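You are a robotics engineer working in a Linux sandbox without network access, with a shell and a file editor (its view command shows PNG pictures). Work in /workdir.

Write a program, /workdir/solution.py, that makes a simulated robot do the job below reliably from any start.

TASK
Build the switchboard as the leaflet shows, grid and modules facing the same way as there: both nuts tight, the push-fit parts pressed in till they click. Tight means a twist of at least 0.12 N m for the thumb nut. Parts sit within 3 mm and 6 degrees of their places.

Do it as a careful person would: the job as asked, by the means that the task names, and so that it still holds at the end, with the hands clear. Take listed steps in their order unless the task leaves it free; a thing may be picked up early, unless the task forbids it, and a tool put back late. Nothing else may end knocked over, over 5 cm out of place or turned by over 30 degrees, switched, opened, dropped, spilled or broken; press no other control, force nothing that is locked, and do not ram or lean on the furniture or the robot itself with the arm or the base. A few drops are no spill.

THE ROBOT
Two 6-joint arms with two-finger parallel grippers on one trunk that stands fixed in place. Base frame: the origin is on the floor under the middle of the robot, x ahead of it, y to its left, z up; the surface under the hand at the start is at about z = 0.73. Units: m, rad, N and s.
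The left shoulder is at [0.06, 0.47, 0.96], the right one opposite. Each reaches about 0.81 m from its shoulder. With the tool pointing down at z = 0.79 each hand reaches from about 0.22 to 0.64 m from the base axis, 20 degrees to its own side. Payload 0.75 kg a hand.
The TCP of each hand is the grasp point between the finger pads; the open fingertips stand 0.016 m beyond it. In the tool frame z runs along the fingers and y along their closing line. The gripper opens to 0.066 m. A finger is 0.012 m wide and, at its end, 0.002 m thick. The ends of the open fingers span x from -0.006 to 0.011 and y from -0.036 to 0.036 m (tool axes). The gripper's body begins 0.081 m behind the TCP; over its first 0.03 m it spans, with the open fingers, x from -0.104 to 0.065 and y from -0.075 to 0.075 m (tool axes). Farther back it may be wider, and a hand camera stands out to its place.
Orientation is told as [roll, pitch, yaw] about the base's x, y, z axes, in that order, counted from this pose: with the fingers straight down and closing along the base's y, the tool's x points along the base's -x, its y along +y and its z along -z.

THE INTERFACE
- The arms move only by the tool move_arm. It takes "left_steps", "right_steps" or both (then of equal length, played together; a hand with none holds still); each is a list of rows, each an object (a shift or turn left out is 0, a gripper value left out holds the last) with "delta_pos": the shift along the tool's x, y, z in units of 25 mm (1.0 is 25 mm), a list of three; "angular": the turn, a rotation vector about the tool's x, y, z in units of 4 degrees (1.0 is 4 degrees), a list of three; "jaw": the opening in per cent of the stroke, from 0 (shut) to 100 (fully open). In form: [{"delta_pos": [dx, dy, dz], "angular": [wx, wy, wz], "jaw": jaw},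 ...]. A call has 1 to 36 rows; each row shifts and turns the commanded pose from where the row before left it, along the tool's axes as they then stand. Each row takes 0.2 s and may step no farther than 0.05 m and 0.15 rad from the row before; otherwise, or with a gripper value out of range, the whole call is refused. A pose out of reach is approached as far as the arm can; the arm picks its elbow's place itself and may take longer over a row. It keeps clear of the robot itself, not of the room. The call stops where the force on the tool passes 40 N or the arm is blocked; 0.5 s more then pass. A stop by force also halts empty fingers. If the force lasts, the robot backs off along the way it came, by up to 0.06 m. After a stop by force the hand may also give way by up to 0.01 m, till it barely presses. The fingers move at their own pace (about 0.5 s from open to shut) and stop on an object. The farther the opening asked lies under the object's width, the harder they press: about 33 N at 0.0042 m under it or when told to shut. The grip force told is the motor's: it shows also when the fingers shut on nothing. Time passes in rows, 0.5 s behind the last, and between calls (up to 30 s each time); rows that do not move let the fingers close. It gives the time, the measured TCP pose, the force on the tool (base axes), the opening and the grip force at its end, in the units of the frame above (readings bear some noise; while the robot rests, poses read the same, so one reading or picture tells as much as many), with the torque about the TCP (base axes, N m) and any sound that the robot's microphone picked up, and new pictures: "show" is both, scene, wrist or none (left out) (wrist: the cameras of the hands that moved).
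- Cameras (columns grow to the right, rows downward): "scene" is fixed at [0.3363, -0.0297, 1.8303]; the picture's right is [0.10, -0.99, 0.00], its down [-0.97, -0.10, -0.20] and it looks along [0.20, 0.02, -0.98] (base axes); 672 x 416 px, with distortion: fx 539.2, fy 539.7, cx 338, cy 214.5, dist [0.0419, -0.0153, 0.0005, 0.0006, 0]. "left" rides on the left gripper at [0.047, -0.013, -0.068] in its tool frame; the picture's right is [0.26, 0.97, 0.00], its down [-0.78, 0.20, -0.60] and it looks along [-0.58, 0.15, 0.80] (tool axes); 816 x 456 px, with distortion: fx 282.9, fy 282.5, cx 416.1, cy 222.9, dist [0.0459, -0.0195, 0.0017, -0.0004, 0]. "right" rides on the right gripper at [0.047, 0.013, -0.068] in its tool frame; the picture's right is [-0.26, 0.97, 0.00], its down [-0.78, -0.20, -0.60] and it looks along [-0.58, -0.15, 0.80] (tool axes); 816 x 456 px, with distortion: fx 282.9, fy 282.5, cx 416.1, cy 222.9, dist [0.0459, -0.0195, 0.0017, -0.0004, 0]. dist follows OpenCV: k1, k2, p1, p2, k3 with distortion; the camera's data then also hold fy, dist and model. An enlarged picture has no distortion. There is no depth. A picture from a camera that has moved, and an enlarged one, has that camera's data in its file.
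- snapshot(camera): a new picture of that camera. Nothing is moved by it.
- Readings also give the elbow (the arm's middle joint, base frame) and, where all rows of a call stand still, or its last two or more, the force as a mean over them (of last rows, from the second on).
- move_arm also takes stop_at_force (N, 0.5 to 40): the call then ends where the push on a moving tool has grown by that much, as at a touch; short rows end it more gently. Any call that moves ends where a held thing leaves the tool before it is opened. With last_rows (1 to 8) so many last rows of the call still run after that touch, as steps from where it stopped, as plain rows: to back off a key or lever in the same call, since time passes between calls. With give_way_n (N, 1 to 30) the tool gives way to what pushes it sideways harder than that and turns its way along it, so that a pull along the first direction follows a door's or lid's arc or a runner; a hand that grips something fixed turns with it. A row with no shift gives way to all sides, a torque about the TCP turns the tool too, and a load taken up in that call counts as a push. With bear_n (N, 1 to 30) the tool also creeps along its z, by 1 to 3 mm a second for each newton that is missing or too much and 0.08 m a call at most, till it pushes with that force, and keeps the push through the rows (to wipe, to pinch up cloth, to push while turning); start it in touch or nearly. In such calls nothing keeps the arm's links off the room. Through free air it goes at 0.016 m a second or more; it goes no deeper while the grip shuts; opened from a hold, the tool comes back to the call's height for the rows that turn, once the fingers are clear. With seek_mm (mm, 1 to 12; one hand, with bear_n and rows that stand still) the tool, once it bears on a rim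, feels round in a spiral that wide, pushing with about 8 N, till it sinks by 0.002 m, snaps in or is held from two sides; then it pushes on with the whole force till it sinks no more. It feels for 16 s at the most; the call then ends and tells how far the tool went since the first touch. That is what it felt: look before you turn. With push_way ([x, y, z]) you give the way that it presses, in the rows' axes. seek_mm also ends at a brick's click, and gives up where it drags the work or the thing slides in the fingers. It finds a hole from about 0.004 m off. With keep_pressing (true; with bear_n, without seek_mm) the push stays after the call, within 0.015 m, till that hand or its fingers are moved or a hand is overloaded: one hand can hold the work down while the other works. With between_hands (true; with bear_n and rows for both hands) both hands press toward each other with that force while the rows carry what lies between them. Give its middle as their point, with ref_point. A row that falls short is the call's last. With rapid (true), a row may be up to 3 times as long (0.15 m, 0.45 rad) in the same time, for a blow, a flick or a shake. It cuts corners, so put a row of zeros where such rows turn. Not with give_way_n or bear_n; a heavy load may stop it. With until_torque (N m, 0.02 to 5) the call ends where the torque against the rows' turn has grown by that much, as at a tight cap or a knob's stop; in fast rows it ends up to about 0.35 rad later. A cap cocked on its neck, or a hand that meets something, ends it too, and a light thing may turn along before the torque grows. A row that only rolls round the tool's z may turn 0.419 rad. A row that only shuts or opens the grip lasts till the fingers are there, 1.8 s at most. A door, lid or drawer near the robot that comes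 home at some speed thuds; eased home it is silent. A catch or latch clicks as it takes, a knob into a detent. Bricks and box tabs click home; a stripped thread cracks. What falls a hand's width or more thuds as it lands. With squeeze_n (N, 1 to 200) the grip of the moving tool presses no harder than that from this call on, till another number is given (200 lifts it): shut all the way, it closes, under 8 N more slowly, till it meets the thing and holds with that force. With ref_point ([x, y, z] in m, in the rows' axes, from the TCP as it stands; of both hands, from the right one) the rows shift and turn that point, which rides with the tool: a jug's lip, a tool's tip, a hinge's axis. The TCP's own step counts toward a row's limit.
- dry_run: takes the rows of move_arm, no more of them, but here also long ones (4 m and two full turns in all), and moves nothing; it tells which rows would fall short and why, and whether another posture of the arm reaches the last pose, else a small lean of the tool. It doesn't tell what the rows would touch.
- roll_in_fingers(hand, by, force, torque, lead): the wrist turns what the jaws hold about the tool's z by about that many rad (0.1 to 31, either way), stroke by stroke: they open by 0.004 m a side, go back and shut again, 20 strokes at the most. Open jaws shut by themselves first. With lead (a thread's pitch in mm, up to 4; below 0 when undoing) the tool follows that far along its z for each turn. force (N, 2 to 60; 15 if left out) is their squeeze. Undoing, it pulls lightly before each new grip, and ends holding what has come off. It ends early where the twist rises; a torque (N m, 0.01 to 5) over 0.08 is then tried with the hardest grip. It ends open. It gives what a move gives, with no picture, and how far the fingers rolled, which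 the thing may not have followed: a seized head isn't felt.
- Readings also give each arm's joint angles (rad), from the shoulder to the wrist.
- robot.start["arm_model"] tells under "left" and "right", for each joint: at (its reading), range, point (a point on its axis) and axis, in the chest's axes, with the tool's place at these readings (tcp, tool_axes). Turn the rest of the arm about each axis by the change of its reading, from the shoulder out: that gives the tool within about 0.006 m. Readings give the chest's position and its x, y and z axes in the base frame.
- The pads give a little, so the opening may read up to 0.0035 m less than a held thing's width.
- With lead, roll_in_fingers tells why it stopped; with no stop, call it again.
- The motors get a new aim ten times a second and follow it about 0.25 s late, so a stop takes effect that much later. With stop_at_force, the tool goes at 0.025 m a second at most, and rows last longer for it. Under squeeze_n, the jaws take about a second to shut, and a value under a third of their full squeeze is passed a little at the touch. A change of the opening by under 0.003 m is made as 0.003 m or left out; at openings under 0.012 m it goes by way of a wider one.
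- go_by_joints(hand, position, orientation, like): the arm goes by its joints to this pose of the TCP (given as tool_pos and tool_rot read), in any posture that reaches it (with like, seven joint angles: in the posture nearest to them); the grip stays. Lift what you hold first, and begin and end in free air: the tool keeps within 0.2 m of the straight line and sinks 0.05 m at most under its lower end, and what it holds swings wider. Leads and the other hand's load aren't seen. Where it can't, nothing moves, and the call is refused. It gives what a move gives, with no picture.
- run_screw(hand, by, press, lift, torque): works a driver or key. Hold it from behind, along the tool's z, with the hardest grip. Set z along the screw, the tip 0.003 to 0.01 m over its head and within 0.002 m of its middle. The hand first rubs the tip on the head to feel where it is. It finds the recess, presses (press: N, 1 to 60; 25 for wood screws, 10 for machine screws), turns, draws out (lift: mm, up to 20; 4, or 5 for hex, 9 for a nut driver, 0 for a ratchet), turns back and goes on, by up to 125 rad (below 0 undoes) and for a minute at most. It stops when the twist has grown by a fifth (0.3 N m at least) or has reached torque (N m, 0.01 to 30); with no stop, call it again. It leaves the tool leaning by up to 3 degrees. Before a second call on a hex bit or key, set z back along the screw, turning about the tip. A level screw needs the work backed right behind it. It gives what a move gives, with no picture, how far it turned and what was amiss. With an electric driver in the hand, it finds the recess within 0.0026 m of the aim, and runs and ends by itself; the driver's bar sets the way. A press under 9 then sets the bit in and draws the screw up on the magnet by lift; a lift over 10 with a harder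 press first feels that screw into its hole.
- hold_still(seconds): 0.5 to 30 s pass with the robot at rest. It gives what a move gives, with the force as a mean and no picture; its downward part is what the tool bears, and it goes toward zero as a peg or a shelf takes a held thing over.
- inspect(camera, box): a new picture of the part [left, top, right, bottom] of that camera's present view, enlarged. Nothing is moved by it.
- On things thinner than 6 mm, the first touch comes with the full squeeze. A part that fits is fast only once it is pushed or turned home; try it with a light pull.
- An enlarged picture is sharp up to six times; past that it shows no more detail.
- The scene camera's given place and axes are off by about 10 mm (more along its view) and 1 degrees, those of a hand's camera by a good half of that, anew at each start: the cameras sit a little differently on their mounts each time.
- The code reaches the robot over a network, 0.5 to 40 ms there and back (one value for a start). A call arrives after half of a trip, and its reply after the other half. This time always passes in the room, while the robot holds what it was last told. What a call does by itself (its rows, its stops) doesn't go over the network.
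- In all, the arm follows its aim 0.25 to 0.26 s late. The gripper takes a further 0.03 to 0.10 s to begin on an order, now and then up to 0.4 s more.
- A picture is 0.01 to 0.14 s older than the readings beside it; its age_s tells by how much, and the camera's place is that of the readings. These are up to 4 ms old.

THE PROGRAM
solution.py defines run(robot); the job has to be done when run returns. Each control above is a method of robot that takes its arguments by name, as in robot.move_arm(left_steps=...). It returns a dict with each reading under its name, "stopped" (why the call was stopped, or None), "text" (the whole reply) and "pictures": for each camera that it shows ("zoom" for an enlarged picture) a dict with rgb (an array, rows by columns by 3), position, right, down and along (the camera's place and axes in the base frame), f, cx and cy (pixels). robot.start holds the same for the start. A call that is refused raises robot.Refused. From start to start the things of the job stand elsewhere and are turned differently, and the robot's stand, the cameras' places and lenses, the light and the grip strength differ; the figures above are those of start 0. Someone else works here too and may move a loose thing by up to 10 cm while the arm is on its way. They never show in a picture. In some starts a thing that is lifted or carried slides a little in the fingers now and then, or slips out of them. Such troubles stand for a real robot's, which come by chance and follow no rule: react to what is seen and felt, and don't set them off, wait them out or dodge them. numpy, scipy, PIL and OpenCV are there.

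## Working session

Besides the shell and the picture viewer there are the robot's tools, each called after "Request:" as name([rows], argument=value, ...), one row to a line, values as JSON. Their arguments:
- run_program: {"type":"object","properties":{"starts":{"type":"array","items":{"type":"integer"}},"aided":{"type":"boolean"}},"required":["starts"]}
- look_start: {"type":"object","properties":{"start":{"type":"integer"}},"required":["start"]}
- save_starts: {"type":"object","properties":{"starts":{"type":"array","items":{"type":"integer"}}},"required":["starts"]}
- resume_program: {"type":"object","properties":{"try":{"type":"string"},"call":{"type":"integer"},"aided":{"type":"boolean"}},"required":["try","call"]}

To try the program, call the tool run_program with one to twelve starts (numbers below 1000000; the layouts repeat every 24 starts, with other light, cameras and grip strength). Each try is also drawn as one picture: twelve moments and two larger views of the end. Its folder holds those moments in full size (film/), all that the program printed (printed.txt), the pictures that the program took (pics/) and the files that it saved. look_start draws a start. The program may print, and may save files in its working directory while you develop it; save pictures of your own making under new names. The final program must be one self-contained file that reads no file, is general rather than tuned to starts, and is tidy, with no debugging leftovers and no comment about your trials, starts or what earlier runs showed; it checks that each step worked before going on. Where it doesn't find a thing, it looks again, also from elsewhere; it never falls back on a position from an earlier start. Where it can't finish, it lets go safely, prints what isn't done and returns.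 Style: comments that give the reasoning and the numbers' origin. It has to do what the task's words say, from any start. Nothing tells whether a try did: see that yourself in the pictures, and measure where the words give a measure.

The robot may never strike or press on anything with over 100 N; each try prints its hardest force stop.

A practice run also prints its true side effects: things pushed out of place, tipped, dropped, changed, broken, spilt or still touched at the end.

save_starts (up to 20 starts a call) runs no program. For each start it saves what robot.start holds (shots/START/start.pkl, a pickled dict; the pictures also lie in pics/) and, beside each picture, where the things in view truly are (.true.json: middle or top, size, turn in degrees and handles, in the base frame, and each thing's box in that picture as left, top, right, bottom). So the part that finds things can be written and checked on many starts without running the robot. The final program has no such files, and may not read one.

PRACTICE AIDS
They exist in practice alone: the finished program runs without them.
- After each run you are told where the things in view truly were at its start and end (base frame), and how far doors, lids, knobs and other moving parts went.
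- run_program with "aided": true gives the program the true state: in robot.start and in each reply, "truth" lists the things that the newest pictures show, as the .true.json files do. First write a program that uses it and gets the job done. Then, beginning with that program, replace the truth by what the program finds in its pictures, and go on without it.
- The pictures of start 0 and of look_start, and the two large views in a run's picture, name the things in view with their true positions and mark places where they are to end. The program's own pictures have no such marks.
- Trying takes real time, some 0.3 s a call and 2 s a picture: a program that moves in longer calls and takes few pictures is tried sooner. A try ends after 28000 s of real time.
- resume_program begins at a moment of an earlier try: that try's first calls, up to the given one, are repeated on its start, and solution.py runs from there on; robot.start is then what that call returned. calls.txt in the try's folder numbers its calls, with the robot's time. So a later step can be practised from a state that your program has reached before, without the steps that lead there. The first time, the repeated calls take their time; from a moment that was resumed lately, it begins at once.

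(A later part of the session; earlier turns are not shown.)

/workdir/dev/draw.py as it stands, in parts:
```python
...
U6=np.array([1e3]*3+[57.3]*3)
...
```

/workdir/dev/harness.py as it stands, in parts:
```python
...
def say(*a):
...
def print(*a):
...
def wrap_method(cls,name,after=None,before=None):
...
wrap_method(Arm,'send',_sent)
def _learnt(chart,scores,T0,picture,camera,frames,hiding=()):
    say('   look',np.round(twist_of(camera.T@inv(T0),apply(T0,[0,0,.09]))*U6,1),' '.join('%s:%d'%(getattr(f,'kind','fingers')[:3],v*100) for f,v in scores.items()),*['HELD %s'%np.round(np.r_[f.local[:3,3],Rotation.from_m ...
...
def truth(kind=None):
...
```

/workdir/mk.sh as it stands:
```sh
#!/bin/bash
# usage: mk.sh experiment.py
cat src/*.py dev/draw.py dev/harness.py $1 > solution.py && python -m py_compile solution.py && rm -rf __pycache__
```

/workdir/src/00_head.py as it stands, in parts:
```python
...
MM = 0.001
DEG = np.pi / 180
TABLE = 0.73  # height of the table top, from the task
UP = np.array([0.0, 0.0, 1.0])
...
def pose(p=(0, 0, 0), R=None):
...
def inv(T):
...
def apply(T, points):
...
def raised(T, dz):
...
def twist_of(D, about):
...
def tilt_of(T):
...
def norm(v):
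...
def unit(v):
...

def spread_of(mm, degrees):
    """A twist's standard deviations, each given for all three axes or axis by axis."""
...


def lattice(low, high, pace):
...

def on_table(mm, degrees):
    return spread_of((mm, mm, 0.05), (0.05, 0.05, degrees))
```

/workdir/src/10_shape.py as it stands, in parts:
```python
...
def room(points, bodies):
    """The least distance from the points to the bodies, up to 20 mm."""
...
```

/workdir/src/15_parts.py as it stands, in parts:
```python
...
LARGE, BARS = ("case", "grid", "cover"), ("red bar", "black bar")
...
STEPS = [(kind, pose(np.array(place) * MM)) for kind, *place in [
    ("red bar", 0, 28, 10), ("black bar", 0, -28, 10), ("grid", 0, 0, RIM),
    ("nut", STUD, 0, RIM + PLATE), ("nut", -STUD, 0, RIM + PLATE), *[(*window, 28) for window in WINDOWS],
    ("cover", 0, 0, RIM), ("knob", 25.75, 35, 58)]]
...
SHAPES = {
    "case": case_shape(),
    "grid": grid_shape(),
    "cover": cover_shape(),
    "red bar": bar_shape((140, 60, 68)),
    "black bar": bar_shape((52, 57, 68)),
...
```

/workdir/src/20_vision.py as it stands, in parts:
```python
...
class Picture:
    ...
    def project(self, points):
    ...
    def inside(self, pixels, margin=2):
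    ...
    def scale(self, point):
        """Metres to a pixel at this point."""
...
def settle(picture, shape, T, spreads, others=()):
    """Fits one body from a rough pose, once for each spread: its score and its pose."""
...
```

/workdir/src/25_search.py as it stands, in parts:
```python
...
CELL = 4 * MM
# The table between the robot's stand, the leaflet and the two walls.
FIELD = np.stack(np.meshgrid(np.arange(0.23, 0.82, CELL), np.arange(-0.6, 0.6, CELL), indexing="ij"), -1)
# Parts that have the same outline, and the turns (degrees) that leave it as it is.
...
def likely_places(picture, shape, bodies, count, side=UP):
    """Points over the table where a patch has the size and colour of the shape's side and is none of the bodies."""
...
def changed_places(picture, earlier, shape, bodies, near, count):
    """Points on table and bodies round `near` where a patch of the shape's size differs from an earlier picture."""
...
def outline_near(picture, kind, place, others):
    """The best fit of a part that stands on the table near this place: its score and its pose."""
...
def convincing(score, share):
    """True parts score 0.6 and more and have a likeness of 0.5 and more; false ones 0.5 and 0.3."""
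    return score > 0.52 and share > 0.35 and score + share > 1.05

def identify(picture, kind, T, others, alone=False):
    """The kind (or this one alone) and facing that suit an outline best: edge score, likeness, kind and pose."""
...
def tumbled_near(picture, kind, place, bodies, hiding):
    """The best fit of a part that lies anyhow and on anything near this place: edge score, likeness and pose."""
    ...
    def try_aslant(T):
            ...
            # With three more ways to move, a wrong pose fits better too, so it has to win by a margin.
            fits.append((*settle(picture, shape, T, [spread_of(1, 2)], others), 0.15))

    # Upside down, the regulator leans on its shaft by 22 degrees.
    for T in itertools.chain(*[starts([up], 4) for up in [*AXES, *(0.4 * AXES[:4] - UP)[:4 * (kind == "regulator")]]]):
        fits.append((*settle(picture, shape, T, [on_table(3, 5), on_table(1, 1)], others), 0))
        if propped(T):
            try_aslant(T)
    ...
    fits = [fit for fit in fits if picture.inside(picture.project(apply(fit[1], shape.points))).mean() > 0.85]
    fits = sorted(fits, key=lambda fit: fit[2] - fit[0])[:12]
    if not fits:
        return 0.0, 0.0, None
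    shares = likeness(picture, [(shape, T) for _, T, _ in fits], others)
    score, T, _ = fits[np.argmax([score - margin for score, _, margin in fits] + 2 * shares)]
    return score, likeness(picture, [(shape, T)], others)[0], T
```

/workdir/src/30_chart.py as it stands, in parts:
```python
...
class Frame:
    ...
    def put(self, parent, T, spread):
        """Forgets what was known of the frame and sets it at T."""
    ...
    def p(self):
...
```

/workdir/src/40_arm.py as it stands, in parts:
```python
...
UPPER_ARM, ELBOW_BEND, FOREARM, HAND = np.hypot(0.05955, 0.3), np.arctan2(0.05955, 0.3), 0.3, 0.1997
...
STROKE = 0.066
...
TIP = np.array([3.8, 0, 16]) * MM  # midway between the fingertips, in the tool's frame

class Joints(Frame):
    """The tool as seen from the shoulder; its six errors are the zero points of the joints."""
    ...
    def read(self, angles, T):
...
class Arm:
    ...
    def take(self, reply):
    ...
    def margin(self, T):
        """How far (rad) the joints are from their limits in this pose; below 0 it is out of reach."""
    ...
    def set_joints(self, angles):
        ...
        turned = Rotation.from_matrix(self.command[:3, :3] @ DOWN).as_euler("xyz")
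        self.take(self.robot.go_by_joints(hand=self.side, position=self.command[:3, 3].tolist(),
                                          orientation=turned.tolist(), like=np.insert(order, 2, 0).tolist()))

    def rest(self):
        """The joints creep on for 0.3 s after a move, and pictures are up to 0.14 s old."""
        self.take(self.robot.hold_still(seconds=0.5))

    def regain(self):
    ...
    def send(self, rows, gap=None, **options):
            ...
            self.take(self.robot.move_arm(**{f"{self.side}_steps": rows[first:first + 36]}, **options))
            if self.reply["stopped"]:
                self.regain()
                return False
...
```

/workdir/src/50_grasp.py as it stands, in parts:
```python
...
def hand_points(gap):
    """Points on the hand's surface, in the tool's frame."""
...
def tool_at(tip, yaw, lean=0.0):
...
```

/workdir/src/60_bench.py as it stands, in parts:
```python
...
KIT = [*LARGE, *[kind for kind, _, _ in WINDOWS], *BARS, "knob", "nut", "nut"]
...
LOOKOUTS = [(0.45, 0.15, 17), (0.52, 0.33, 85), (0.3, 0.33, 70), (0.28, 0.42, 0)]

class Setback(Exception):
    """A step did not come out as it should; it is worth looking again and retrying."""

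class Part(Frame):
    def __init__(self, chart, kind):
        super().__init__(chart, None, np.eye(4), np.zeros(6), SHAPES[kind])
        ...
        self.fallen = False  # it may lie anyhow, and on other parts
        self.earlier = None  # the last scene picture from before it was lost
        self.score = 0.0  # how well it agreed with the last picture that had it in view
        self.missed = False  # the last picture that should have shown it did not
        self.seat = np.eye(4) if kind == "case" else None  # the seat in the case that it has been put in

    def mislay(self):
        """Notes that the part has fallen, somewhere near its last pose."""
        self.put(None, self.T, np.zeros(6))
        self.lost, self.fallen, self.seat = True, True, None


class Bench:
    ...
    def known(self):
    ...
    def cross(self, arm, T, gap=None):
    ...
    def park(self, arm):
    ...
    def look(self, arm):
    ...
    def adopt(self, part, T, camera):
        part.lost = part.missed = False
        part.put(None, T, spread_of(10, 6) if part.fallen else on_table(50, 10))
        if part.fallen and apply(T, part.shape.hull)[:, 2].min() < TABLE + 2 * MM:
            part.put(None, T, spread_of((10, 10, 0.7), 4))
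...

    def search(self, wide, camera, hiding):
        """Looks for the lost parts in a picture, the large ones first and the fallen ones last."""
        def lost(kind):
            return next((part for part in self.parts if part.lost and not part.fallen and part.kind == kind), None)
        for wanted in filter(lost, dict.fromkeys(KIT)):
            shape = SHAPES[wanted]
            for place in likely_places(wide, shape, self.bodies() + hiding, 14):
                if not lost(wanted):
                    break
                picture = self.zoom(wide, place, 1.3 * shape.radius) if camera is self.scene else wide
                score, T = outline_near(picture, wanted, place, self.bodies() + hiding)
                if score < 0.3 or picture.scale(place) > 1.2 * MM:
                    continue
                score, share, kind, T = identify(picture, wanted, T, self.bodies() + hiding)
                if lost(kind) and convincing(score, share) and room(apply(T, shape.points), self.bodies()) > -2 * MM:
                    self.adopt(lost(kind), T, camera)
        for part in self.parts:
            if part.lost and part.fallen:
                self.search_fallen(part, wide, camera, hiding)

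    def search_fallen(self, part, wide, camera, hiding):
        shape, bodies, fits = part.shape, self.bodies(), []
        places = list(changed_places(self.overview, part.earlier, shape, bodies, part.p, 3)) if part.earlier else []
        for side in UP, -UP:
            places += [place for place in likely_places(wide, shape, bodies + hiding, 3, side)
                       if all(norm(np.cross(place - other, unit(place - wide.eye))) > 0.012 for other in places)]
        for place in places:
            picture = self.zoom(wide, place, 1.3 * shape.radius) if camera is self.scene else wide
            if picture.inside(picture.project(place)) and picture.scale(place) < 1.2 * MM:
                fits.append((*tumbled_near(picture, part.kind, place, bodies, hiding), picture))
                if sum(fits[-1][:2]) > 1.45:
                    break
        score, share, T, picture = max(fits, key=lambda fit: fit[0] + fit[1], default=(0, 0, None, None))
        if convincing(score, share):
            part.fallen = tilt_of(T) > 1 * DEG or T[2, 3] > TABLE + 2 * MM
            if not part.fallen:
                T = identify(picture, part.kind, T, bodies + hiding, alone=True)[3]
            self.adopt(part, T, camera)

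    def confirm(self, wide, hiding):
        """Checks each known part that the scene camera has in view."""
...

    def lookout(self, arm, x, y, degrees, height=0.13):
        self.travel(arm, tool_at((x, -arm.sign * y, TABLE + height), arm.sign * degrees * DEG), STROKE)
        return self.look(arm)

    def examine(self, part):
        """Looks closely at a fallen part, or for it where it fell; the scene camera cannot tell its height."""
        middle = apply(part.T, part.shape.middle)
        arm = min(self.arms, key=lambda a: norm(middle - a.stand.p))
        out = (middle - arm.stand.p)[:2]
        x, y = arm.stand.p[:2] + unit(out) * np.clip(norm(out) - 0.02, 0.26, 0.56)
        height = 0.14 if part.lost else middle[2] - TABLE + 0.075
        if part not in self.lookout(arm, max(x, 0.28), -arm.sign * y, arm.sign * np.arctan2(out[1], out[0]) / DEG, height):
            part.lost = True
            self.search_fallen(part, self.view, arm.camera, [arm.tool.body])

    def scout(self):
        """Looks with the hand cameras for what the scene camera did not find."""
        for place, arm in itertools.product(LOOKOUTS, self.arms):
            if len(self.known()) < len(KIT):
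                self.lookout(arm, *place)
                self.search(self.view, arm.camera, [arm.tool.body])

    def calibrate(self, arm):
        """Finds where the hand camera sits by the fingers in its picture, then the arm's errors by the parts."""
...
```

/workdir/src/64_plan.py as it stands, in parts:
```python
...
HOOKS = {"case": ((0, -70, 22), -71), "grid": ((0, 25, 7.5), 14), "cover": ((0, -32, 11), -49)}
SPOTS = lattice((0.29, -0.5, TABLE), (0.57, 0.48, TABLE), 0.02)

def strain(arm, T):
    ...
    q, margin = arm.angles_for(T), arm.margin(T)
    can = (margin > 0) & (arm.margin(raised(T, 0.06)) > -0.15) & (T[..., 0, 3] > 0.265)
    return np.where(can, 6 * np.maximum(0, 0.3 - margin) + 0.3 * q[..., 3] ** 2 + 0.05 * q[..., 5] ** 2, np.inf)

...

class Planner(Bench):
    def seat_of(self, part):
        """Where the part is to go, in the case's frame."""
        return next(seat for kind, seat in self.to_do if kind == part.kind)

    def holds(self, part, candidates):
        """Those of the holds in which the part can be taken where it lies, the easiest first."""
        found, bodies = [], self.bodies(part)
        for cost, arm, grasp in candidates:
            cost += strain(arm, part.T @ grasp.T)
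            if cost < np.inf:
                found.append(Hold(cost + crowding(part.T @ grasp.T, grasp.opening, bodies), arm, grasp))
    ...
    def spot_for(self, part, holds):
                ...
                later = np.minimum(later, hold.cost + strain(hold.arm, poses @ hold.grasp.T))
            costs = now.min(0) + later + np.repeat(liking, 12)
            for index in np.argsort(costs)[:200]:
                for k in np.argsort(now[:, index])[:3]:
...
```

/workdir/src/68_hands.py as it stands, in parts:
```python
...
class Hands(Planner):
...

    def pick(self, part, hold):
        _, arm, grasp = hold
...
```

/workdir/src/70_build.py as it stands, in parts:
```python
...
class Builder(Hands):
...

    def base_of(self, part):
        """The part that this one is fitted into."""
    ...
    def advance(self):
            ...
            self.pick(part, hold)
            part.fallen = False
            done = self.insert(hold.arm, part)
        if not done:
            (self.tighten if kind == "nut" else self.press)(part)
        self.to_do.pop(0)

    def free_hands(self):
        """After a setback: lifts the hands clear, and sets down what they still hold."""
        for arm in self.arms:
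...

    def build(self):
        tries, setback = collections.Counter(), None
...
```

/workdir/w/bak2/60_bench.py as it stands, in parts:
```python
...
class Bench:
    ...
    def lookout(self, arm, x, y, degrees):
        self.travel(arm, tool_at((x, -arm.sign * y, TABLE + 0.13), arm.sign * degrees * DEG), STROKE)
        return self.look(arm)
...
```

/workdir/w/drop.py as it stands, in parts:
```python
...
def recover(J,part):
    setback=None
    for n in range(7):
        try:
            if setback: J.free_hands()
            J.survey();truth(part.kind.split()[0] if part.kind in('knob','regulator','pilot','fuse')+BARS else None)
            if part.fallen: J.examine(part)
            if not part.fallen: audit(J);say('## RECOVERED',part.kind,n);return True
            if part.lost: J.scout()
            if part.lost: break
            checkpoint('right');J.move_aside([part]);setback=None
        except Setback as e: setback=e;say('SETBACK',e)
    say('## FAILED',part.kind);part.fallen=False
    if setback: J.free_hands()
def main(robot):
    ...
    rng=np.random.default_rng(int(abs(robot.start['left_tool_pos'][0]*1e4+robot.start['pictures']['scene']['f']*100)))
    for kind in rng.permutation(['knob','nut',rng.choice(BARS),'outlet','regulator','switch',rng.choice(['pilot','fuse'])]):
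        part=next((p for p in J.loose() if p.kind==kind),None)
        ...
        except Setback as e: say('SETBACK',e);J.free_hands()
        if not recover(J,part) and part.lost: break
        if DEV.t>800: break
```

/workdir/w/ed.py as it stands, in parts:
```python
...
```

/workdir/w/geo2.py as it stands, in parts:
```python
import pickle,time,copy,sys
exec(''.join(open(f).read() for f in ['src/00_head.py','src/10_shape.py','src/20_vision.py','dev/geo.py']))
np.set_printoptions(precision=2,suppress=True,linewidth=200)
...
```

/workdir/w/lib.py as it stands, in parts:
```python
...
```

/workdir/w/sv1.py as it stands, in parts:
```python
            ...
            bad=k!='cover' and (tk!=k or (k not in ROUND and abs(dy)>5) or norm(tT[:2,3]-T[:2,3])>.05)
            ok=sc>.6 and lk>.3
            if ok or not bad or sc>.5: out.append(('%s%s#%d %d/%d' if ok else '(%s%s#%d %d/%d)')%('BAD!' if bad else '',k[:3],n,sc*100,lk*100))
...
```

View /workdir/w/a.png

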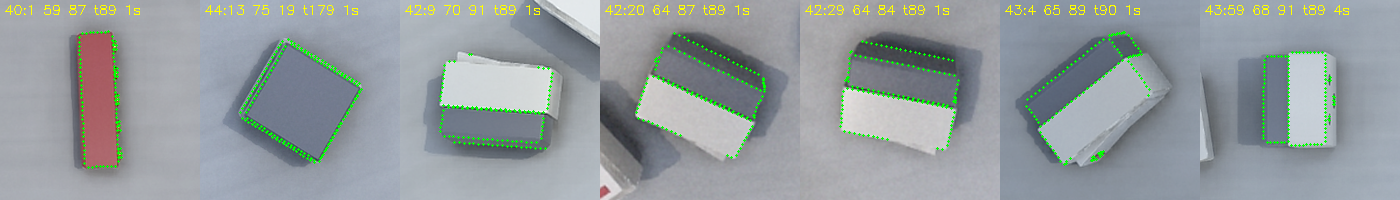

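Request:
run_program(starts=[40], aided=true)

```text
start 40: the program ran to its end; ended at 11 s after 150 calls; force stops 0; side effects: none; picture: runs/031_start40/film.png
truly, at the start (base frame, m): switchboard case middle [0.601, -0.021, 0.755], turned -92.0 degrees; module grid middle [0.702, 0.229, 0.737], turned -84.0 degrees; red terminal bar middle [0.443, 0.04, 0.738], turned -95.0 degrees; black terminal bar middle [0.476, -0.08, 0.738], turned -71.0 degrees; thumb nut middle [0.462, -0.153, 0.735], turned -92.0 degrees; thumb nut middle [0.433, -0.196, 0.735], turned -112.0 degrees; pilot module middle [0.567, -0.29, 0.746], turned -87.0 degrees; switch module middle [0.548, 0.321, 0.747], turned -81.0 degrees; switch module middle [0.584, 0.255, 0.747], turned -91.0 degrees; fan regulator middle [0.549, -0.184, 0.749], turned -84.0 degrees; fuse module middle [0.493, -0.328, 0.746], turned -95.0 degrees; switch module middle [0.555, 0.204, 0.747], turned -99.0 degrees; outlet module middle [0.396, 0.178, 0.745], turned -87.0 degrees; outlet module middle [0.466, 0.247, 0.745], turned -76.0 degrees; switch module middle [0.502, 0.122, 0.747], turned -97.0 degrees; regulator knob middle [0.487, -0.283, 0.737], turned -110.0 degrees
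truly, at the end (base frame, m): switchboard case middle [0.601, -0.021, 0.755], turned -92.0 degrees; module grid middle [0.702, 0.229, 0.737], turned -84.0 degrees; red terminal bar middle [0.443, 0.04, 0.738], turned -95.0 degrees; black terminal bar middle [0.476, -0.08, 0.738], turned -71.0 degrees; thumb nut middle [0.462, -0.153, 0.735], turned -92.0 degrees; thumb nut middle [0.433, -0.196, 0.735], turned -112.0 degrees; pilot module middle [0.567, -0.29, 0.746], turned -87.0 degrees; switch module middle [0.548, 0.321, 0.747], turned -81.0 degrees; switch module middle [0.584, 0.255, 0.747], turned -91.0 degrees; fan regulator middle [0.549, -0.184, 0.749], turned -84.0 degrees; fuse module middle [0.493, -0.328, 0.746], turned -95.0 degrees; switch module middle [0.555, 0.204, 0.747], turned -99.0 degrees; outlet module middle [0.396, 0.178, 0.745], turned -87.0 degrees; outlet module middle [0.466, 0.247, 0.745], turned -76.0 degrees; switch module middle [0.502, 0.122, 0.747], turned -97.0 degrees; regulator knob middle [0.487, -0.283, 0.737], turned -110.0 degrees
```

```bash
cd /workdir && cat > /tmp/a.py <<'EOF'
exec(open('w/lib.py').read())
import re
o=pickle.load(open('runs/031_start40/dry.pkl','rb'))
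print(o[0][-1][:500])
for side,y,z,yaw,lean,A,n,t in o:
    if side!='left': continue
    m=re.findall(r'row (\d+): the arm would meet[^;]*; short by ([\d.]+)',t)
    if not m: print((y,z,yaw,lean),'free to %.0f'%(A[0,3]*1e3-8*n),end=' | ');continue
    r,s=int(m[0][0]),float(m[0][1])
    T=pose((-.008*r+s,0,0))@A
    P=apply(T,hand_points(.066));i=P[:,0].argmin()
    print((y,z,yaw,lean),'tcp %.0f hand %.0f z%.0f wrist %.0f'%(T[0,3]*1e3,P[i,0]*1e3,(P[i,2]-TABLE)*1e3,(T[0,3]-HAND*T[0,2])*1e3),'r%d'%r,end=' | ')
EOF
python /tmp/a.py
```

```text
left hand would fall short: row 24, 25, 26, 27, 28, 29, 30, 31, 32, 33 (row 24: the arm would meet the robot's body; short by 0.008 m and 0.0 rad; no clear posture reaches the last pose from here)
(0, 0.005, 0, 0) tcp 235 hand 166 z113 wrist 235 r24 | (0, 0.005, 0, 45) free to 175 | (0, 0.005, 0, -45) tcp 309 hand 196 z36 wrist 168 r14 | (0, 0.005, 90, 0) tcp 245 hand 164 z126 wrist 245 r23 | (0, 0.005, 180, 0) tcp 206 hand 91 z161 wrist 206 r27 | (0, 0.005, 180, 45) tcp 325 hand 144 z31 wrist 184 r11 | (0, 0.005, 180, -45) tcp 169 hand 150 z164 wrist 310 r10 | (0, 0.005, 270, 0) tcp 245 hand 164 z126 wrist 245 r22 | (0, 0.05, 0, 0) tcp 193 hand 124 z158 wrist 193 r30 | (0, 0.05, 0, 45) tcp 189 hand 171 z54 wrist 330 r11 | (0, 0.05, 0, -45) tcp 274 hand 161 z81 wrist 133 r18 | (0, 0.05, 90, 0) tcp 228 hand 147 z171 wrist 228 r25 | (0, 0.05, 180, 0) tcp 193 hand 78 z206 wrist 193 r29 | (0, 0.05, 180, 45) tcp 334 hand 153 z76 wrist 193 r10 | (0, 0.05, 180, -45) tcp 185 hand 166 z209 wrist 326 r12 | (0, 0.05, 270, 0) tcp 228 hand 147 z171 wrist 228 r25 | (0.15, 0.005, 0, 0) tcp 235 hand 166 z113 wrist 235 r25 | (0.15, 0.005, 0, 45) tcp 168 hand 150 z9 wrist 309 r28 | (0.15, 0.005, 0, -45) tcp 311 hand 198 z36 wrist 170 r4 | (0.15, 0.005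, 90, 0) tcp 245 hand 164 z126 wrist 245 r23 | (0.15, 0.005, 90, -45) tcp 244 hand 165 z88 wrist 247 r18 | (0.15, 0.005, 180, 0) tcp 206 hand 91 z161 wrist 206 r27 | (0.15, 0.005, 180, 45) tcp 386 hand 205 z31 wrist 245 r1 | (0.15, 0.005, 180, -45) tcp 170 hand 151 z164 wrist 311 r28 | (0.15, 0.005, 270, 0) tcp 245 hand 164 z126 wrist 245 r23 | (0.15, 0.005, 270, 45) tcp 244 hand 165 z89 wrist 247 r16 | (0.15, 0.05, 0, 0) tcp 193 hand 124 z158 wrist 193 r30 | (0.15, 0.05, 0, 45) tcp 191 hand 173 z54 wrist 332 r28 | (0.15, 0.05, 0, -45) tcp 275 hand 162 z81 wrist 134 r18 | (0.15, 0.05, 90, 0) tcp 228 hand 147 z171 wrist 228 r25 | (0.15, 0.05, 90, -45) tcp 243 hand 164 z133 wrist 246 r22 | (0.15, 0.05, 180, 0) tcp 193 hand 78 z206 wrist 193 r29 | (0.15, 0.05, 180, 45) tcp 334 hand 153 z76 wrist 193 r10 | (0.15, 0.05, 180, -45) tcp 186 hand 167 z209 wrist 327 r29 | (0.15, 0.05, 270, 0) tcp 228 hand 147 z171 wrist 228 r25 | (0.15, 0.05, 270, 45) tcp 244 hand 165 z134 wrist 247 r20 | (0.3, 0.005, 0, 0) tcp 235 hand 166 z113 wrist 235 r25 | (0.3, 0.005, 0, 45) tcp 168 hand 150 z9 wrist 309 r34 | (0.3, 0.005, 90, 0) tcp 246 hand 165 z126 wrist 246 r23 | (0.3, 0.005, 90, 45) free to 324 | (0.3, 0.005, 90, -45) tcp 244 hand 165 z88 wrist 247 r23 | (0.3, 0.005, 180, 0) tcp 206 hand 91 z161 wrist 206 r27 | (0.3, 0.005, 180, -45) free to 181 | (0.3, 0.005, 270, 0) tcp 245 hand 164 z126 wrist 245 r23 | (0.3, 0.005, 270, 45) tcp 244 hand 165 z89 wrist 247 r23 | (0.3, 0.005, 270, -45) free to 324 | (0.3, 0.05, 0, 0) tcp 193 hand 124 z158 wrist 193 r30 | (0.3, 0.05, 0, 45) tcp 191 hand 173 z54 wrist 332 r31 | (0.3, 0.05, 90, 0) tcp 228 hand 147 z171 wrist 228 r25 | (0.3, 0.05, 90, 45) free to 268 | (0.3, 0.05, 90, -45) tcp 243 hand 164 z133 wrist 246 r23 | (0.3, 0.05, 180, 0) tcp 193 hand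 78 z206 wrist 193 r29 | (0.3, 0.05, 180, -45) tcp 187 hand 168 z209 wrist 328 r31 | (0.3, 0.05, 270, 0) tcp 228 hand 147 z171 wrist 228 r25 | (0.3, 0.05, 270, 45) tcp 244 hand 165 z134 wrist 247 r23 | (0.3, 0.05, 270, -45) free to 268 | (0.47, 0.005, 0, 0) free to 264 | (0.47, 0.005, 0, 45) tcp 169 hand 151 z9 wrist 310 r34 | (0.47, 0.005, 90, 0) free to 260 | (0.47, 0.005, 90, 45) tcp 247 hand 165 z67 wrist 244 r22 | (0.47, 0.005, 90, -45) free to 276 | (0.47, 0.005, 270, 0) free to 260 | (0.47, 0.005, 270, 45) tcp 244 hand 165 z89 wrist 247 r23 | (0.47, 0.005, 270, -45) free to 284 | (0.47, 0.05, 0, 0) free to 256 | (0.47, 0.05, 0, 45) tcp 191 hand 173 z54 wrist 332 r31 | (0.47, 0.05, 90, 0) free to 252 | (0.47, 0.05, 90, 45) tcp 247 hand 165 z112 wrist 244 r22 | (0.47, 0.05, 90, -45) tcp 243 hand 164 z133 wrist 246 r23 | (0.47, 0.05, 270, 0) free to 252 | (0.47, 0.05, 270, 45) tcp 244 hand 165 z134 wrist 247 r23 | (0.47, 0.05, 270, -45) tcp 245 hand 163 z111 wrist 242 r23 | 
```

View /workdir/start0/pics/000_scene.png

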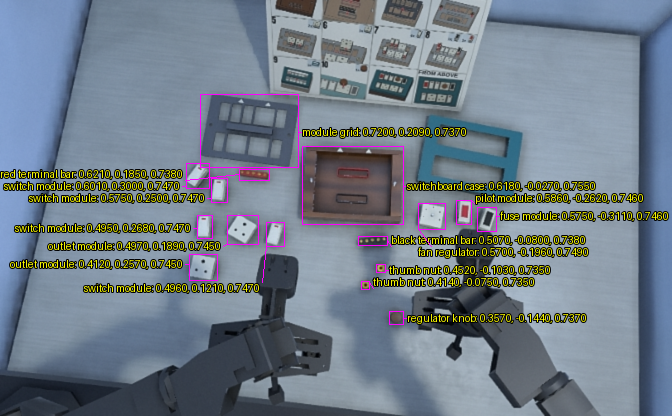

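```bash
cd /workdir && cat > /tmp/e.py <<'EOF'
exec(open('/workdir/w/ed.py').read())
sub('src/25_search.py','np.arange(0.23, 0.82, CELL)','np.arange(0.18, 0.82, CELL)',
'''            fits.append((*settle(picture, shape, T, [spread_of(1, 2)], others), 0.15))
''','''            score, T = settle(picture, shape, T, [spread_of(1, 2)], others)
            fits.append((score - 0.12, T))
''','''        fits.append((*settle(picture, shape, T, [on_table(3, 5), on_table(1, 1)], others), 0))
''','''        fits.append(settle(picture, shape, T, [on_table(3, 5), on_table(1, 1)], others))
''','''    fits = sorted(fits, key=lambda fit: fit[2] - fit[0])[:12]
''','''    fits = sorted(fits, key=lambda fit: -fit[0])[:12]
''','''[(shape, T) for _, T, _ in fits]''','''[(shape, T) for _, T in fits]''',
'''    score, T, _ = fits[np.argmax([score - margin for score, _, margin in fits] + 2 * shares)]
''','''    score, T = fits[np.argmax([score for score, _ in fits] + 2 * shares)]
''')
s=open('src/60_bench.py').read()
a=s.index('class Setback');b=s.index('class Part');setback=s[a:b];s=s[:a]+s[b:]
a=s.index('    def search(self');b=s.index('    def confirm')
s=s[:a]+'''    def search(self, wide, camera, hiding):
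        """Looks for the lost parts in a picture, the large ones first."""
        if not any(part.lost and part.fallen for part in self.parts):
            self.search_standing(wide, camera, hiding)
        for part in self.parts:
            if part.lost:
                self.search_fallen(part, wide, camera, hiding)

    def search_standing(self, wide, camera, hiding):
        def lost(kind):
            return next((part for part in self.parts if part.lost and part.kind == kind), None)
        for wanted in filter(lost, dict.fromkeys(KIT)):
            shape = SHAPES[wanted]
            for place in likely_places(wide, shape, self.bodies() + hiding, 14):
                if not lost(wanted):
                    break
                picture = self.zoom(wide, place, 1.3 * shape.radius) if camera is self.scene else wide
                score, T = outline_near(picture, wanted, place, self.bodies() + hiding)
                if score < 0.3 or picture.scale(place) > 1.2 * MM:
                    continue
                score, share, kind, T = identify(picture, wanted, T, self.bodies() + hiding)
                if lost(kind) and convincing(score, share) and room(apply(T, shape.points), self.bodies()) > -2 * MM:
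                    self.adopt(lost(kind), T, camera)

    def search_fallen(self, part, wide, camera, hiding):
        shape, bodies, fits = part.shape, self.bodies(part), []
        places = [apply(part.T, shape.middle)]
        if part.lost:
            hints = [changed_places(self.overview, part.earlier, shape, bodies, part.p, 3)] if part.earlier else []
            for place in itertools.chain(*hints, *[likely_places(wide, shape, bodies + hiding, 3, side) for side in (UP, -UP)]):
                if all(norm(np.cross(place - other, unit(place - wide.eye))) > 0.01 for other in places):
                    places.append(place)
        for place in places:
            if wide.inside(wide.project(place)):
                picture = self.zoom(wide, place, 1.3 * shape.radius) if camera is self.scene else wide
                if picture.scale(place) < 1.2 * MM:
                    fits.append((*tumbled_near(picture, part.kind, place, bodies, hiding), picture))
                    if sum(fits[-1][:2]) > 1.5:
                        break
        # The grey underside of a module hardly differs from the table, so a very good outline has to do.
        fits = [fit for fit in fits if convincing(*fit[:2]) or fit[0] > 0.7 and fit[1] > 0.1]
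        if fits:
            _, _, T, picture = max(fits, key=lambda fit: fit[0] + fit[1])
            self.adopt(part, identify(picture, part.kind, T, bodies + hiding, alone=True)[3] if stands(T) else T, camera)

'''+s[b:]
a=s.index('    def examine');b=s.index('    def calibrate')
s=s[:a]+'''    def scout(self):
        """Looks with the hand cameras for what the scene camera did not find."""
        for place, arm in itertools.product(LOOKOUTS, self.arms):
            if len(self.known()) < len(KIT):
                self.lookout(arm, *place)
                self.search(self.view, arm.camera, [arm.tool.body])

'''+s[b:]
open('src/60_bench.py','w').write(s)
sub('src/60_bench.py','''        part.lost = part.missed = False
''','''        part.lost = part.missed = False
        part.fallen = not stands(T)
''','''degrees, height=0.13):''','''degrees):''','TABLE + height','TABLE + 0.13')
sub('src/00_head.py','''def on_table(''','''def stands(T):
    return tilt_of(T) < 3 * DEG and T[2, 3] < TABLE + 2 * MM


def on_table(''')
sub('src/40_arm.py','''class Joints(''',setback+'''class Joints(''',
'''        self.take(self.robot.go_by_joints(hand=self.side, position=self.command[:3, 3].tolist(),
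                                          orientation=turned.tolist(), like=np.insert(order, 2, 0).tolist()))
''','''        try:
            self.take(self.robot.go_by_joints(hand=self.side, position=self.command[:3, 3].tolist(),
                                              orientation=turned.tolist(), like=np.insert(order, 2, 0).tolist()))
        except self.robot.Refused as refusal:
            self.aim, self.command = self.angles, self.reading
            raise Setback(f"the {self.side} arm cannot go there") from refusal
''','''            if self.reply["stopped"]:
''','''            if self.reply["stopped"] or "out of reach" in self.reply["text"]:
''')
sub('src/64_plan.py','''    can = (margin > 0) & (arm.margin(raised(T, 0.06)) > -0.15) & (T[..., 0, 3] > 0.265)
''','''    x, _, z, _ = np.moveaxis(T @ HAND_CORNERS.T, -2, 0)
    # The robot's stand reaches to x = 0.165 and 0.105 m above the table; the forearm needs 0.03 m more.
    clear = ((x > 0.185) | (z > TABLE + 0.125)).all(-1) & (T[..., 0, 3] - HAND * T[..., 0, 2] > 0.215)
    can = clear & (margin > 0) & (arm.margin(raised(T, 0.06)) > -0.15)
''','''SPOTS = lattice(''','''HAND_CORNERS = np.insert(hand_points(STROKE), 3, 1, axis=1)[ConvexHull(hand_points(STROKE)).vertices]
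SPOTS = lattice(''',
'''class Planner(Bench):
''','''class Planner(Bench):
    def __init__(self, robot):
        super().__init__(robot)
        self.to_do, self.setbacks, self.dice = list(STEPS), 0, np.random.default_rng(0)

    def whim(self, *size):
        """A random cost that grows with the setbacks in this step, so that a retry goes another way."""
        return 0.7 * max(0, self.setbacks - 1) * self.dice.random(*size)

''','''            cost += strain(arm, part.T @ grasp.T)
''','''            cost += strain(arm, part.T @ grasp.T) + self.whim()
''','''np.repeat(liking, 12)
''','''np.repeat(liking, 12) + self.whim(len(poses))
''')
sub('src/68_hands.py','''    def pick(self''','''    def examine(self, part):
        """Looks closely at a fallen part, or for it where it fell; the scene camera cannot tell its height."""
        back = pose((0.02, 0, -0.13 if part.lost or part.kind in LARGE else -0.075))
        views = [(strain(arm, T) + abs(lean) / 20 + self.whim(), arm, T) for arm in self.arms
                 for yaw, lean in itertools.product(range(0, 360, 30), range(-40, 41, 20))
                 for T in [tool_at(apply(part.T, part.shape.middle), yaw * DEG, lean * DEG) @ back]]
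        cost, arm, T = min(views, key=lambda view: view[0])
        if cost < np.inf:
            self.travel(arm, T, STROKE)
            part.lost = part not in self.look(arm)
            self.search_fallen(part, self.view, arm.camera, [arm.tool.body])
            self.study(self.view, arm.camera, [arm.tool.body])

    def pick(self''')
s=open('src/70_build.py').read()
a=s.index('    def __init__');b=s.index('    def base_of');s=s[:a]+s[b:]
a=s.index('    def build(')
s=s[:a]+'''    def take_stock(self):
        """Surveys the table, and looks more closely and from elsewhere for what has fallen or is lost."""
        self.survey()
        for part in self.parts:
            if part.fallen and not part.sought:
                self.examine(part)
        if any(part.lost and (not part.sought or part.kind in ("case", self.to_do[0][0])) for part in self.parts):
            self.scout()
        for part in self.parts:
            part.sought = part.lost

    def build(self):
        """Works through the leaflet; a step is given up after ten setbacks or thirty moves."""
        moves, setback = 0, False
        while self.to_do and self.setbacks < 10 and moves < 30:
            steps = len(self.to_do)
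            try:
                if setback:
                    self.free_hands()
                self.take_stock()
                self.advance()
                setback = False
            except Setback as error:
                print(f"Setback: {error}.")
                setback = True
            moves, self.setbacks = (moves + 1, self.setbacks + setback) if len(self.to_do) == steps else (0, 0)
        for arm in self.arms:
            self.park(arm)


'''
open('src/70_build.py','w').write(s)
sub('src/60_bench.py','''        self.earlier = None  #''','''        self.sought = False  # the hand cameras have looked for it in vain
        self.earlier = None  #''','''        self.put(None, self.T, np.zeros(6))
        self.lost, self.fallen, self.seat = True, True, None
''','''        self.put(None, raised(self.T, min(0.0, TABLE + 0.03 - self.p[2])), np.zeros(6))
        self.lost, self.fallen, self.seat, self.tries = True, True, None, 0
''','''that it has been put in
''','''that it has been put in
        self.tries = 0  # how often it has been pressed or turned there
''')
sub('src/70_build.py','''        if not done:
            (self''','''        if not done:
            part.tries += 1
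            # A part that will not go home is taken out and put in anew; a nut that is on its stud stays there.
            if part.tries > 2 and (kind != "nut" or part.missed):
                return part.mislay()
            (self''','''            part.fallen = False
''','')
sub('dev/harness.py','''def _learnt(''','''wrap_method(Arm,'land',lambda arm,r,b,T,*a,**k:say('   land',arm.side[0],'tip',np.round((apply(arm.tool.T,TIP)-[0,0,TABLE])*1e3,1),'miss',np.round(twist_of(arm.tool.T@inv(T),apply(T,TIP))*U6,1),'F',arm.force,'trim',np.round(arm.trim*U6,1),'dq',arm.angles))
def _learnt(''')
sub('w/drop.py','''            J.survey();truth(part.kind.split()[0] if part.kind in('knob','regulator','pilot','fuse')+BARS else None)
            if part.fallen: J.examine(part)
''','''            J.take_stock();truth(part.kind.split()[0] if part.kind in('knob','regulator','pilot','fuse')+BARS else None)
''','''            if part.lost: J.scout()
''','','''setback=e;say('SETBACK',e)
''','''setback=e;say('SETBACK',e);J.setbacks+=1
''','''    setback=None
    for''','''    setback=None;J.setbacks=0
    for''',''' and part.lost: break''',''': break''',"rng.permutation(['knob','nut',","[*rng.permutation(['knob',","rng.choice(['pilot','fuse'])]):","rng.choice(['pilot','fuse'])]),'nut']:")
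EOF
python /tmp/e.py; ./mk.sh w/drop.py; grep -n "out of reach" runs/0{26,28,29}*/out.txt | head -3 | cut -c1-200; sed -i 's/ok=sc>.6 and lk>.3/ok=convincing(sc,lk)/' w/sv1.py; (OMP_NUM_THREADS=1 timeout 500 python w/sv1.py 24 25 26 27 > /tmp/1.txt &  OMP_NUM_THREADS=1 timeout 500 python w/sv1.py 28 29 30 31 > /tmp/2.txt; wait); cat /tmp/1.txt /tmp/2.txt | sed 's/ | / /g'; cat w/plan0.py
```

```text
24 6s LOST [] cas#0 67/69 gri#0 87/81 cov#0 91/82 out#0 96/90 reg#1 91/84 out#2 97/92 swi#0 92/90 swi#1 92/84 swi#2 95/87 swi#3 95/87 pil#0 92/93 (BAD!fus#0 51/22) (BAD!fus#1 51/22) fus#2 91/84 red#0 91/92 (BAD!bla#1 52/28) bla#3 79/85 kno#0 91/67 nut#0 80/72 nut#1 78/71
25 5s LOST [] cas#0 79/72 gri#0 84/87 cov#0 88/90 reg#0 94/89 out#1 97/92 out#2 96/91 swi#0 95/92 swi#1 94/91 swi#2 93/90 swi#3 92/88 pil#0 89/97 fus#1 87/94 red#0 95/96 bla#0 90/93 kno#0 93/82 nut#0 84/85 nut#1 87/88
26 5s LOST [] cas#0 78/62 gri#0 85/85 cov#0 84/82 out#0 97/84 out#1 95/87 reg#0 89/83 swi#0 95/85 swi#1 84/87 swi#2 93/86 swi#3 97/85 pil#0 92/92 fus#1 93/89 red#0 93/92 bla#5 92/90 kno#0 93/76 nut#0 77/60 nut#1 80/57
27 5s LOST [] cas#0 73/66 gri#0 84/87 cov#0 94/87 out#0 91/91 reg#1 94/87 out#2 87/92 swi#0 84/90 swi#1 89/91 swi#2 91/89 swi#3 87/92 pil#0 95/96 fus#2 95/95 red#0 87/93 bla#0 91/90 kno#0 83/88 nut#0 86/89 nut#1 88/91
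28 7s LOST [] cas#0 75/73 gri#1 84/93 cov#0 84/88 reg#0 93/90 out#1 93/90 out#2 94/89 swi#0 91/93 swi#1 83/91 swi#2 96/83 swi#3 91/92 pil#1 89/95 fus#10 88/91 red#0 87/96 bla#1 87/96 kno#0 91/83 nut#0 83/89 nut#1 82/90
29 5s LOST [] cas#0 88/70 gri#0 84/92 cov#0 91/91 reg#0 96/86 out#1 94/93 out#2 92/94 swi#0 93/92 swi#1 92/93 swi#2 94/92 swi#3 96/91 pil#0 92/95 fus#1 90/94 red#0 89/93 bla#0 91/93 kno#0 86/86 nut#0 89/91 nut#1 87/91
30 7s LOST [] cas#0 86/64 gri#0 82/87 cov#0 92/88 out#0 93/83 out#1 94/83 reg#0 91/87 swi#0 93/83 swi#1 91/85 swi#2 86/82 swi#3 91/80 pil#0 88/90 fus#8 92/88 red#0 89/92 bla#5 92/93 kno#0 85/80 nut#0 83/85 nut#1 84/86
31 7s LOST [] cas#0 84/68 gri#1 83/89 cov#0 70/91 reg#0 91/89 out#1 95/85 out#2 97/90 swi#0 90/87 swi#1 92/88 swi#2 93/84 swi#3 95/87 pil#0 92/88 (BAD!fus#1 59/38) (BAD!fus#4 50/20) fus#9 95/89 red#0 93/92 bla#4 89/87 kno#0 92/70 nut#0 87/81 nut#1 83/72
exec(open('w/lib.py').read())
class R:
    start=pickle.load(open('shots/0/start.pkl','rb'))
    def go_by_joints(s,**k): return s.start
import os;V=os.environ.get('V')
TS=json.load(open('w/truth_starts.json'))
for s in sys.argv[1:]:
    t0=time.time()
    J=Planner(R());J.to_do=list(STEPS);out=[]
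    for k,T in truth_bodies(TS[s])+[('cover',pose((.685,-.278,TABLE),FACING))]:
        p=next((p for p in J.parts if p.lost and p.kind==k),None)
        if p: p.lost=False;p.put(None,T,np.zeros(6))
    def aside(parts):
        if V: print(out[-3:],'%.0f'%(time.time()-t0),flush=True)
        c=[(h[0].cost,p,h) for p in parts for h in [J.any_holds(p)] if h]
        if not c: out.append('STUCK(%s %s)'%(parts[0].kind,parts[0].p[:2]));parts[0].put(None,pose((.3,.45,TABLE),FACING),np.zeros(6));return
        _,p,h=min(c,key=lambda c:c[0])
        hold,T=J.spot_for(p,h);p.put(None,T,np.zeros(6));out.append('>%s %.1f(%d,%d)'%(p.kind[:3],hold.cost,T[0,3]*100,T[1,3]*100))
    def pull(p):
        while J.in_the_way(p) and len(out)<28: aside(J.in_the_way(p))
        arm,poses,end=J.haul(p);p.put(None,end,np.zeros(6));out.append('PULL %s %.2f'%(p.kind,min(arm.margin(T) for T in poses)))
    pull(J.case)
    while J.to_do:
        kind,seat=J.to_do[0]
        ps=[p for p in J.known() if p.kind==kind and p.parent is None]
        if not ps: J.to_do.pop(0);continue
        if kind in LARGE and J.is_far(ps[0]): pull(ps[0])
        c=[(h[0].cost,p,h[0]) for p in ps for h in [J.holds(p,J.fitting_holds(p))] if h and h[0].cost<5]
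        if not c:
            if V and kind=='nut': print([(round(h.cost,1),h.arm.side) for p in ps for h in J.holds(p,J.fitting_holds(p))[:2]],[(round(h.cost,1),h.arm.side) for h in J.fitting_holds(ps[0])[::6]])
            aside(ps)
            if len(out)>34: break
            continue
        _,p,h=min(c,key=lambda c:c[0]);p.put(J.case,J.case.T@seat,np.zeros(6));J.to_do.pop(0)
        out.append('%s%s%d'%(kind[:2],h.arm.side[0].upper(),round(180-tilt_of(h.grasp.T)/DEG)))
    print(s,'%.0fs'%(time.time()-t0),' '.join(out),flush=True)
```

```bash
cd /workdir && cat > /tmp/e.py <<'EOF'
exec(open('/workdir/w/ed.py').read())
sub('src/25_search.py','''"""True parts score 0.6 and more and have a likeness of 0.5 and more; false ones 0.5 and 0.3."""''','''"""True parts score 0.65 and more and have a likeness of 0.55 and more; false ones up to 0.6 and 0.4."""''','score + share > 1.05','score + share > 1.15')
sub('src/60_bench.py','hiding, 14)','hiding, 20)')
EOF
python /tmp/e.py; ./mk.sh w/drop.py; (OMP_NUM_THREADS=1 timeout 500 python w/plan0.py 0 2 4 6 8 > /tmp/1.txt &  OMP_NUM_THREADS=1 timeout 500 python w/plan0.py 13 16 19 21 23 > /tmp/2.txt; wait); cat /tmp/1.txt /tmp/2.txt
```

```text
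0 10s >kno 0.0(35,-18) >nut 0.1(44,-18) >nut 0.1(28,-15) >swi 0.3(37,18) >bla 1.6(42,-26) PULL case 0.04 >red 3.0(54,38) reL12 blR6 >out 0.0(28,24) >swi 0.1(44,16) >swi 0.3(44,34) >swi 0.4(56,38) PULL grid -0.05 grL6 nuR0 nuR18 ouL0 ouL6 reR6 swL0 swL6 swL0 swL12 >pil 0.4(48,-12) piR18 fuR6 PULL cover 0.07 coR6 knR0
2 7s >nut 0.0(37,-18) >out 0.0(28,18) >nut 0.3(31,-18) >red 0.7(42,30) >bla 1.2(41,-26) PULL case -0.01 reL12 blR6 >swi 0.1(41,28) >swi 0.9(32,26) PULL grid 0.01 grL6 nuR0 nuR18 ouL0 ouL6 reR6 swL0 swL6 swL0 >swi 1.7(51,14) swL12 >pil 0.4(48,-12) piR18 fuR0 PULL cover 0.07 coR6 knR0
4 7s >out 0.1(41,18) >nut 0.3(38,-15) >bla 1.2(31,-18) >red 1.2(31,18) PULL case 0.06 reL12 blR6 >swi 0.0(56,40) >out 0.0(42,28) >swi 0.0(31,18) >swi 0.4(32,26) >swi 1.2(47,38) PULL grid -0.01 grL6 nuR0 nuR18 ouL0 ouL6 reR6 swL0 swL6 swL0 swL12 >pil 0.4(48,-12) piR18 fuR0 PULL cover 0.07 coR6 knR0
6 6s >out 0.1(37,18) >bla 0.3(32,-18) >nut 0.6(37,-21) >red 2.8(28,21) PULL case 0.04 reL12 blR6 >swi 0.0(44,16) >swi 0.1(44,34) >swi 0.7(28,21) >swi 0.7(56,40) PULL grid -0.04 grL6 nuR0 nuR18 ouL0 ouL6 >reg 0.8(37,-18) reR0 swL0 swL6 swL0 swL12 piR18 fuR0 PULL cover 0.07 coR6 knR0
8 6s >out 0.0(37,18) >red 0.5(56,38) >bla 1.4(28,21) >nut 2.0(44,-20) PULL case 0.03 reL12 blL6 >out 0.0(44,34) >swi 0.6(44,16) >swi 1.5(38,28) PULL grid -0.04 grL6 nuR0 nuR18 ouL0 ouL6 reR6 swL0 swL6 swL0 >swi 1.5(56,24) swL12 piR18 fuR0 PULL cover 0.07 coR6 knR0
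13 6s >nut 0.0(42,-15) >nut 0.4(31,-15) >red 1.4(42,-24) >swi 1.9(31,18) >bla 2.4(41,-32) PULL case 0.05 reR12 blR6 >swi 1.0(44,36) PULL grid -0.04 grL6 nuR0 nuR18 ouL0 ouL6 reR6 swL0 swL6 swL0 swL12 piR18 fuR0 PULL cover 0.07 coR6 knR0
16 6s >red 0.9(28,18) >bla 1.0(35,-18) PULL case 0.08 reL12 blR6 >swi 0.1(37,26) >swi 0.3(31,18) >swi 0.4(42,34) >swi 0.4(28,26) PULL grid -0.01 grL6 nuR0 nuR18 ouL0 ouL6 reR6 swL0 swL6 swL0 swL12 piR18 fuR0 >kno 0.0(44,-15) PULL cover 0.07 coR6 knR0
19 8s >nut 0.0(42,-15) >out 0.1(28,18) >nut 0.4(37,-15) >red 0.7(31,28) >bla 1.2(28,-18) PULL case 0.07 reL12 blR6 >swi 0.0(42,30) >swi 0.1(31,28) >swi 0.1(44,38) >swi 1.4(56,42) PULL grid 0.02 grL6 nuR0 nuR18 ouL0 ouL6 >reg 0.8(32,-18) reR0 swL0 swL6 swL0 swL12 >pil 0.3(48,-12) piR18 fuR0 PULL cover 0.07 coR6 knR0
21 7s >out 0.0(28,20) >reg 0.3(37,-18) >red 0.4(41,26) >swi 0.9(32,28) >bla 1.8(38,-28) PULL case 0.05 reL12 blR6 >swi 0.1(42,30) >swi 0.0(44,21) >swi 0.6(56,40) PULL grid 0.00 grL6 nuR0 nuR24 ouL0 ouL6 reR6 swL0 swL6 swL0 swL12 piR18 fuR0 >kno 0.0(44,-15) PULL cover 0.07 coR6 knR0
23 6s >out 0.1(28,20) >nut 0.1(42,-18) >swi 0.4(41,32) >red 0.9(35,-18) >bla 2.0(28,-21) PULL case 0.04 reR12 blR6 >swi 0.0(44,16) >swi 0.0(32,30) >swi 0.3(56,42) PULL grid 0.01 grL6 nuR0 nuR18 ouL0 ouL6 reR6 swL0 swL6 swL0 swL12 piR18 fuR0 PULL cover 0.07 coR6 knR0
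```

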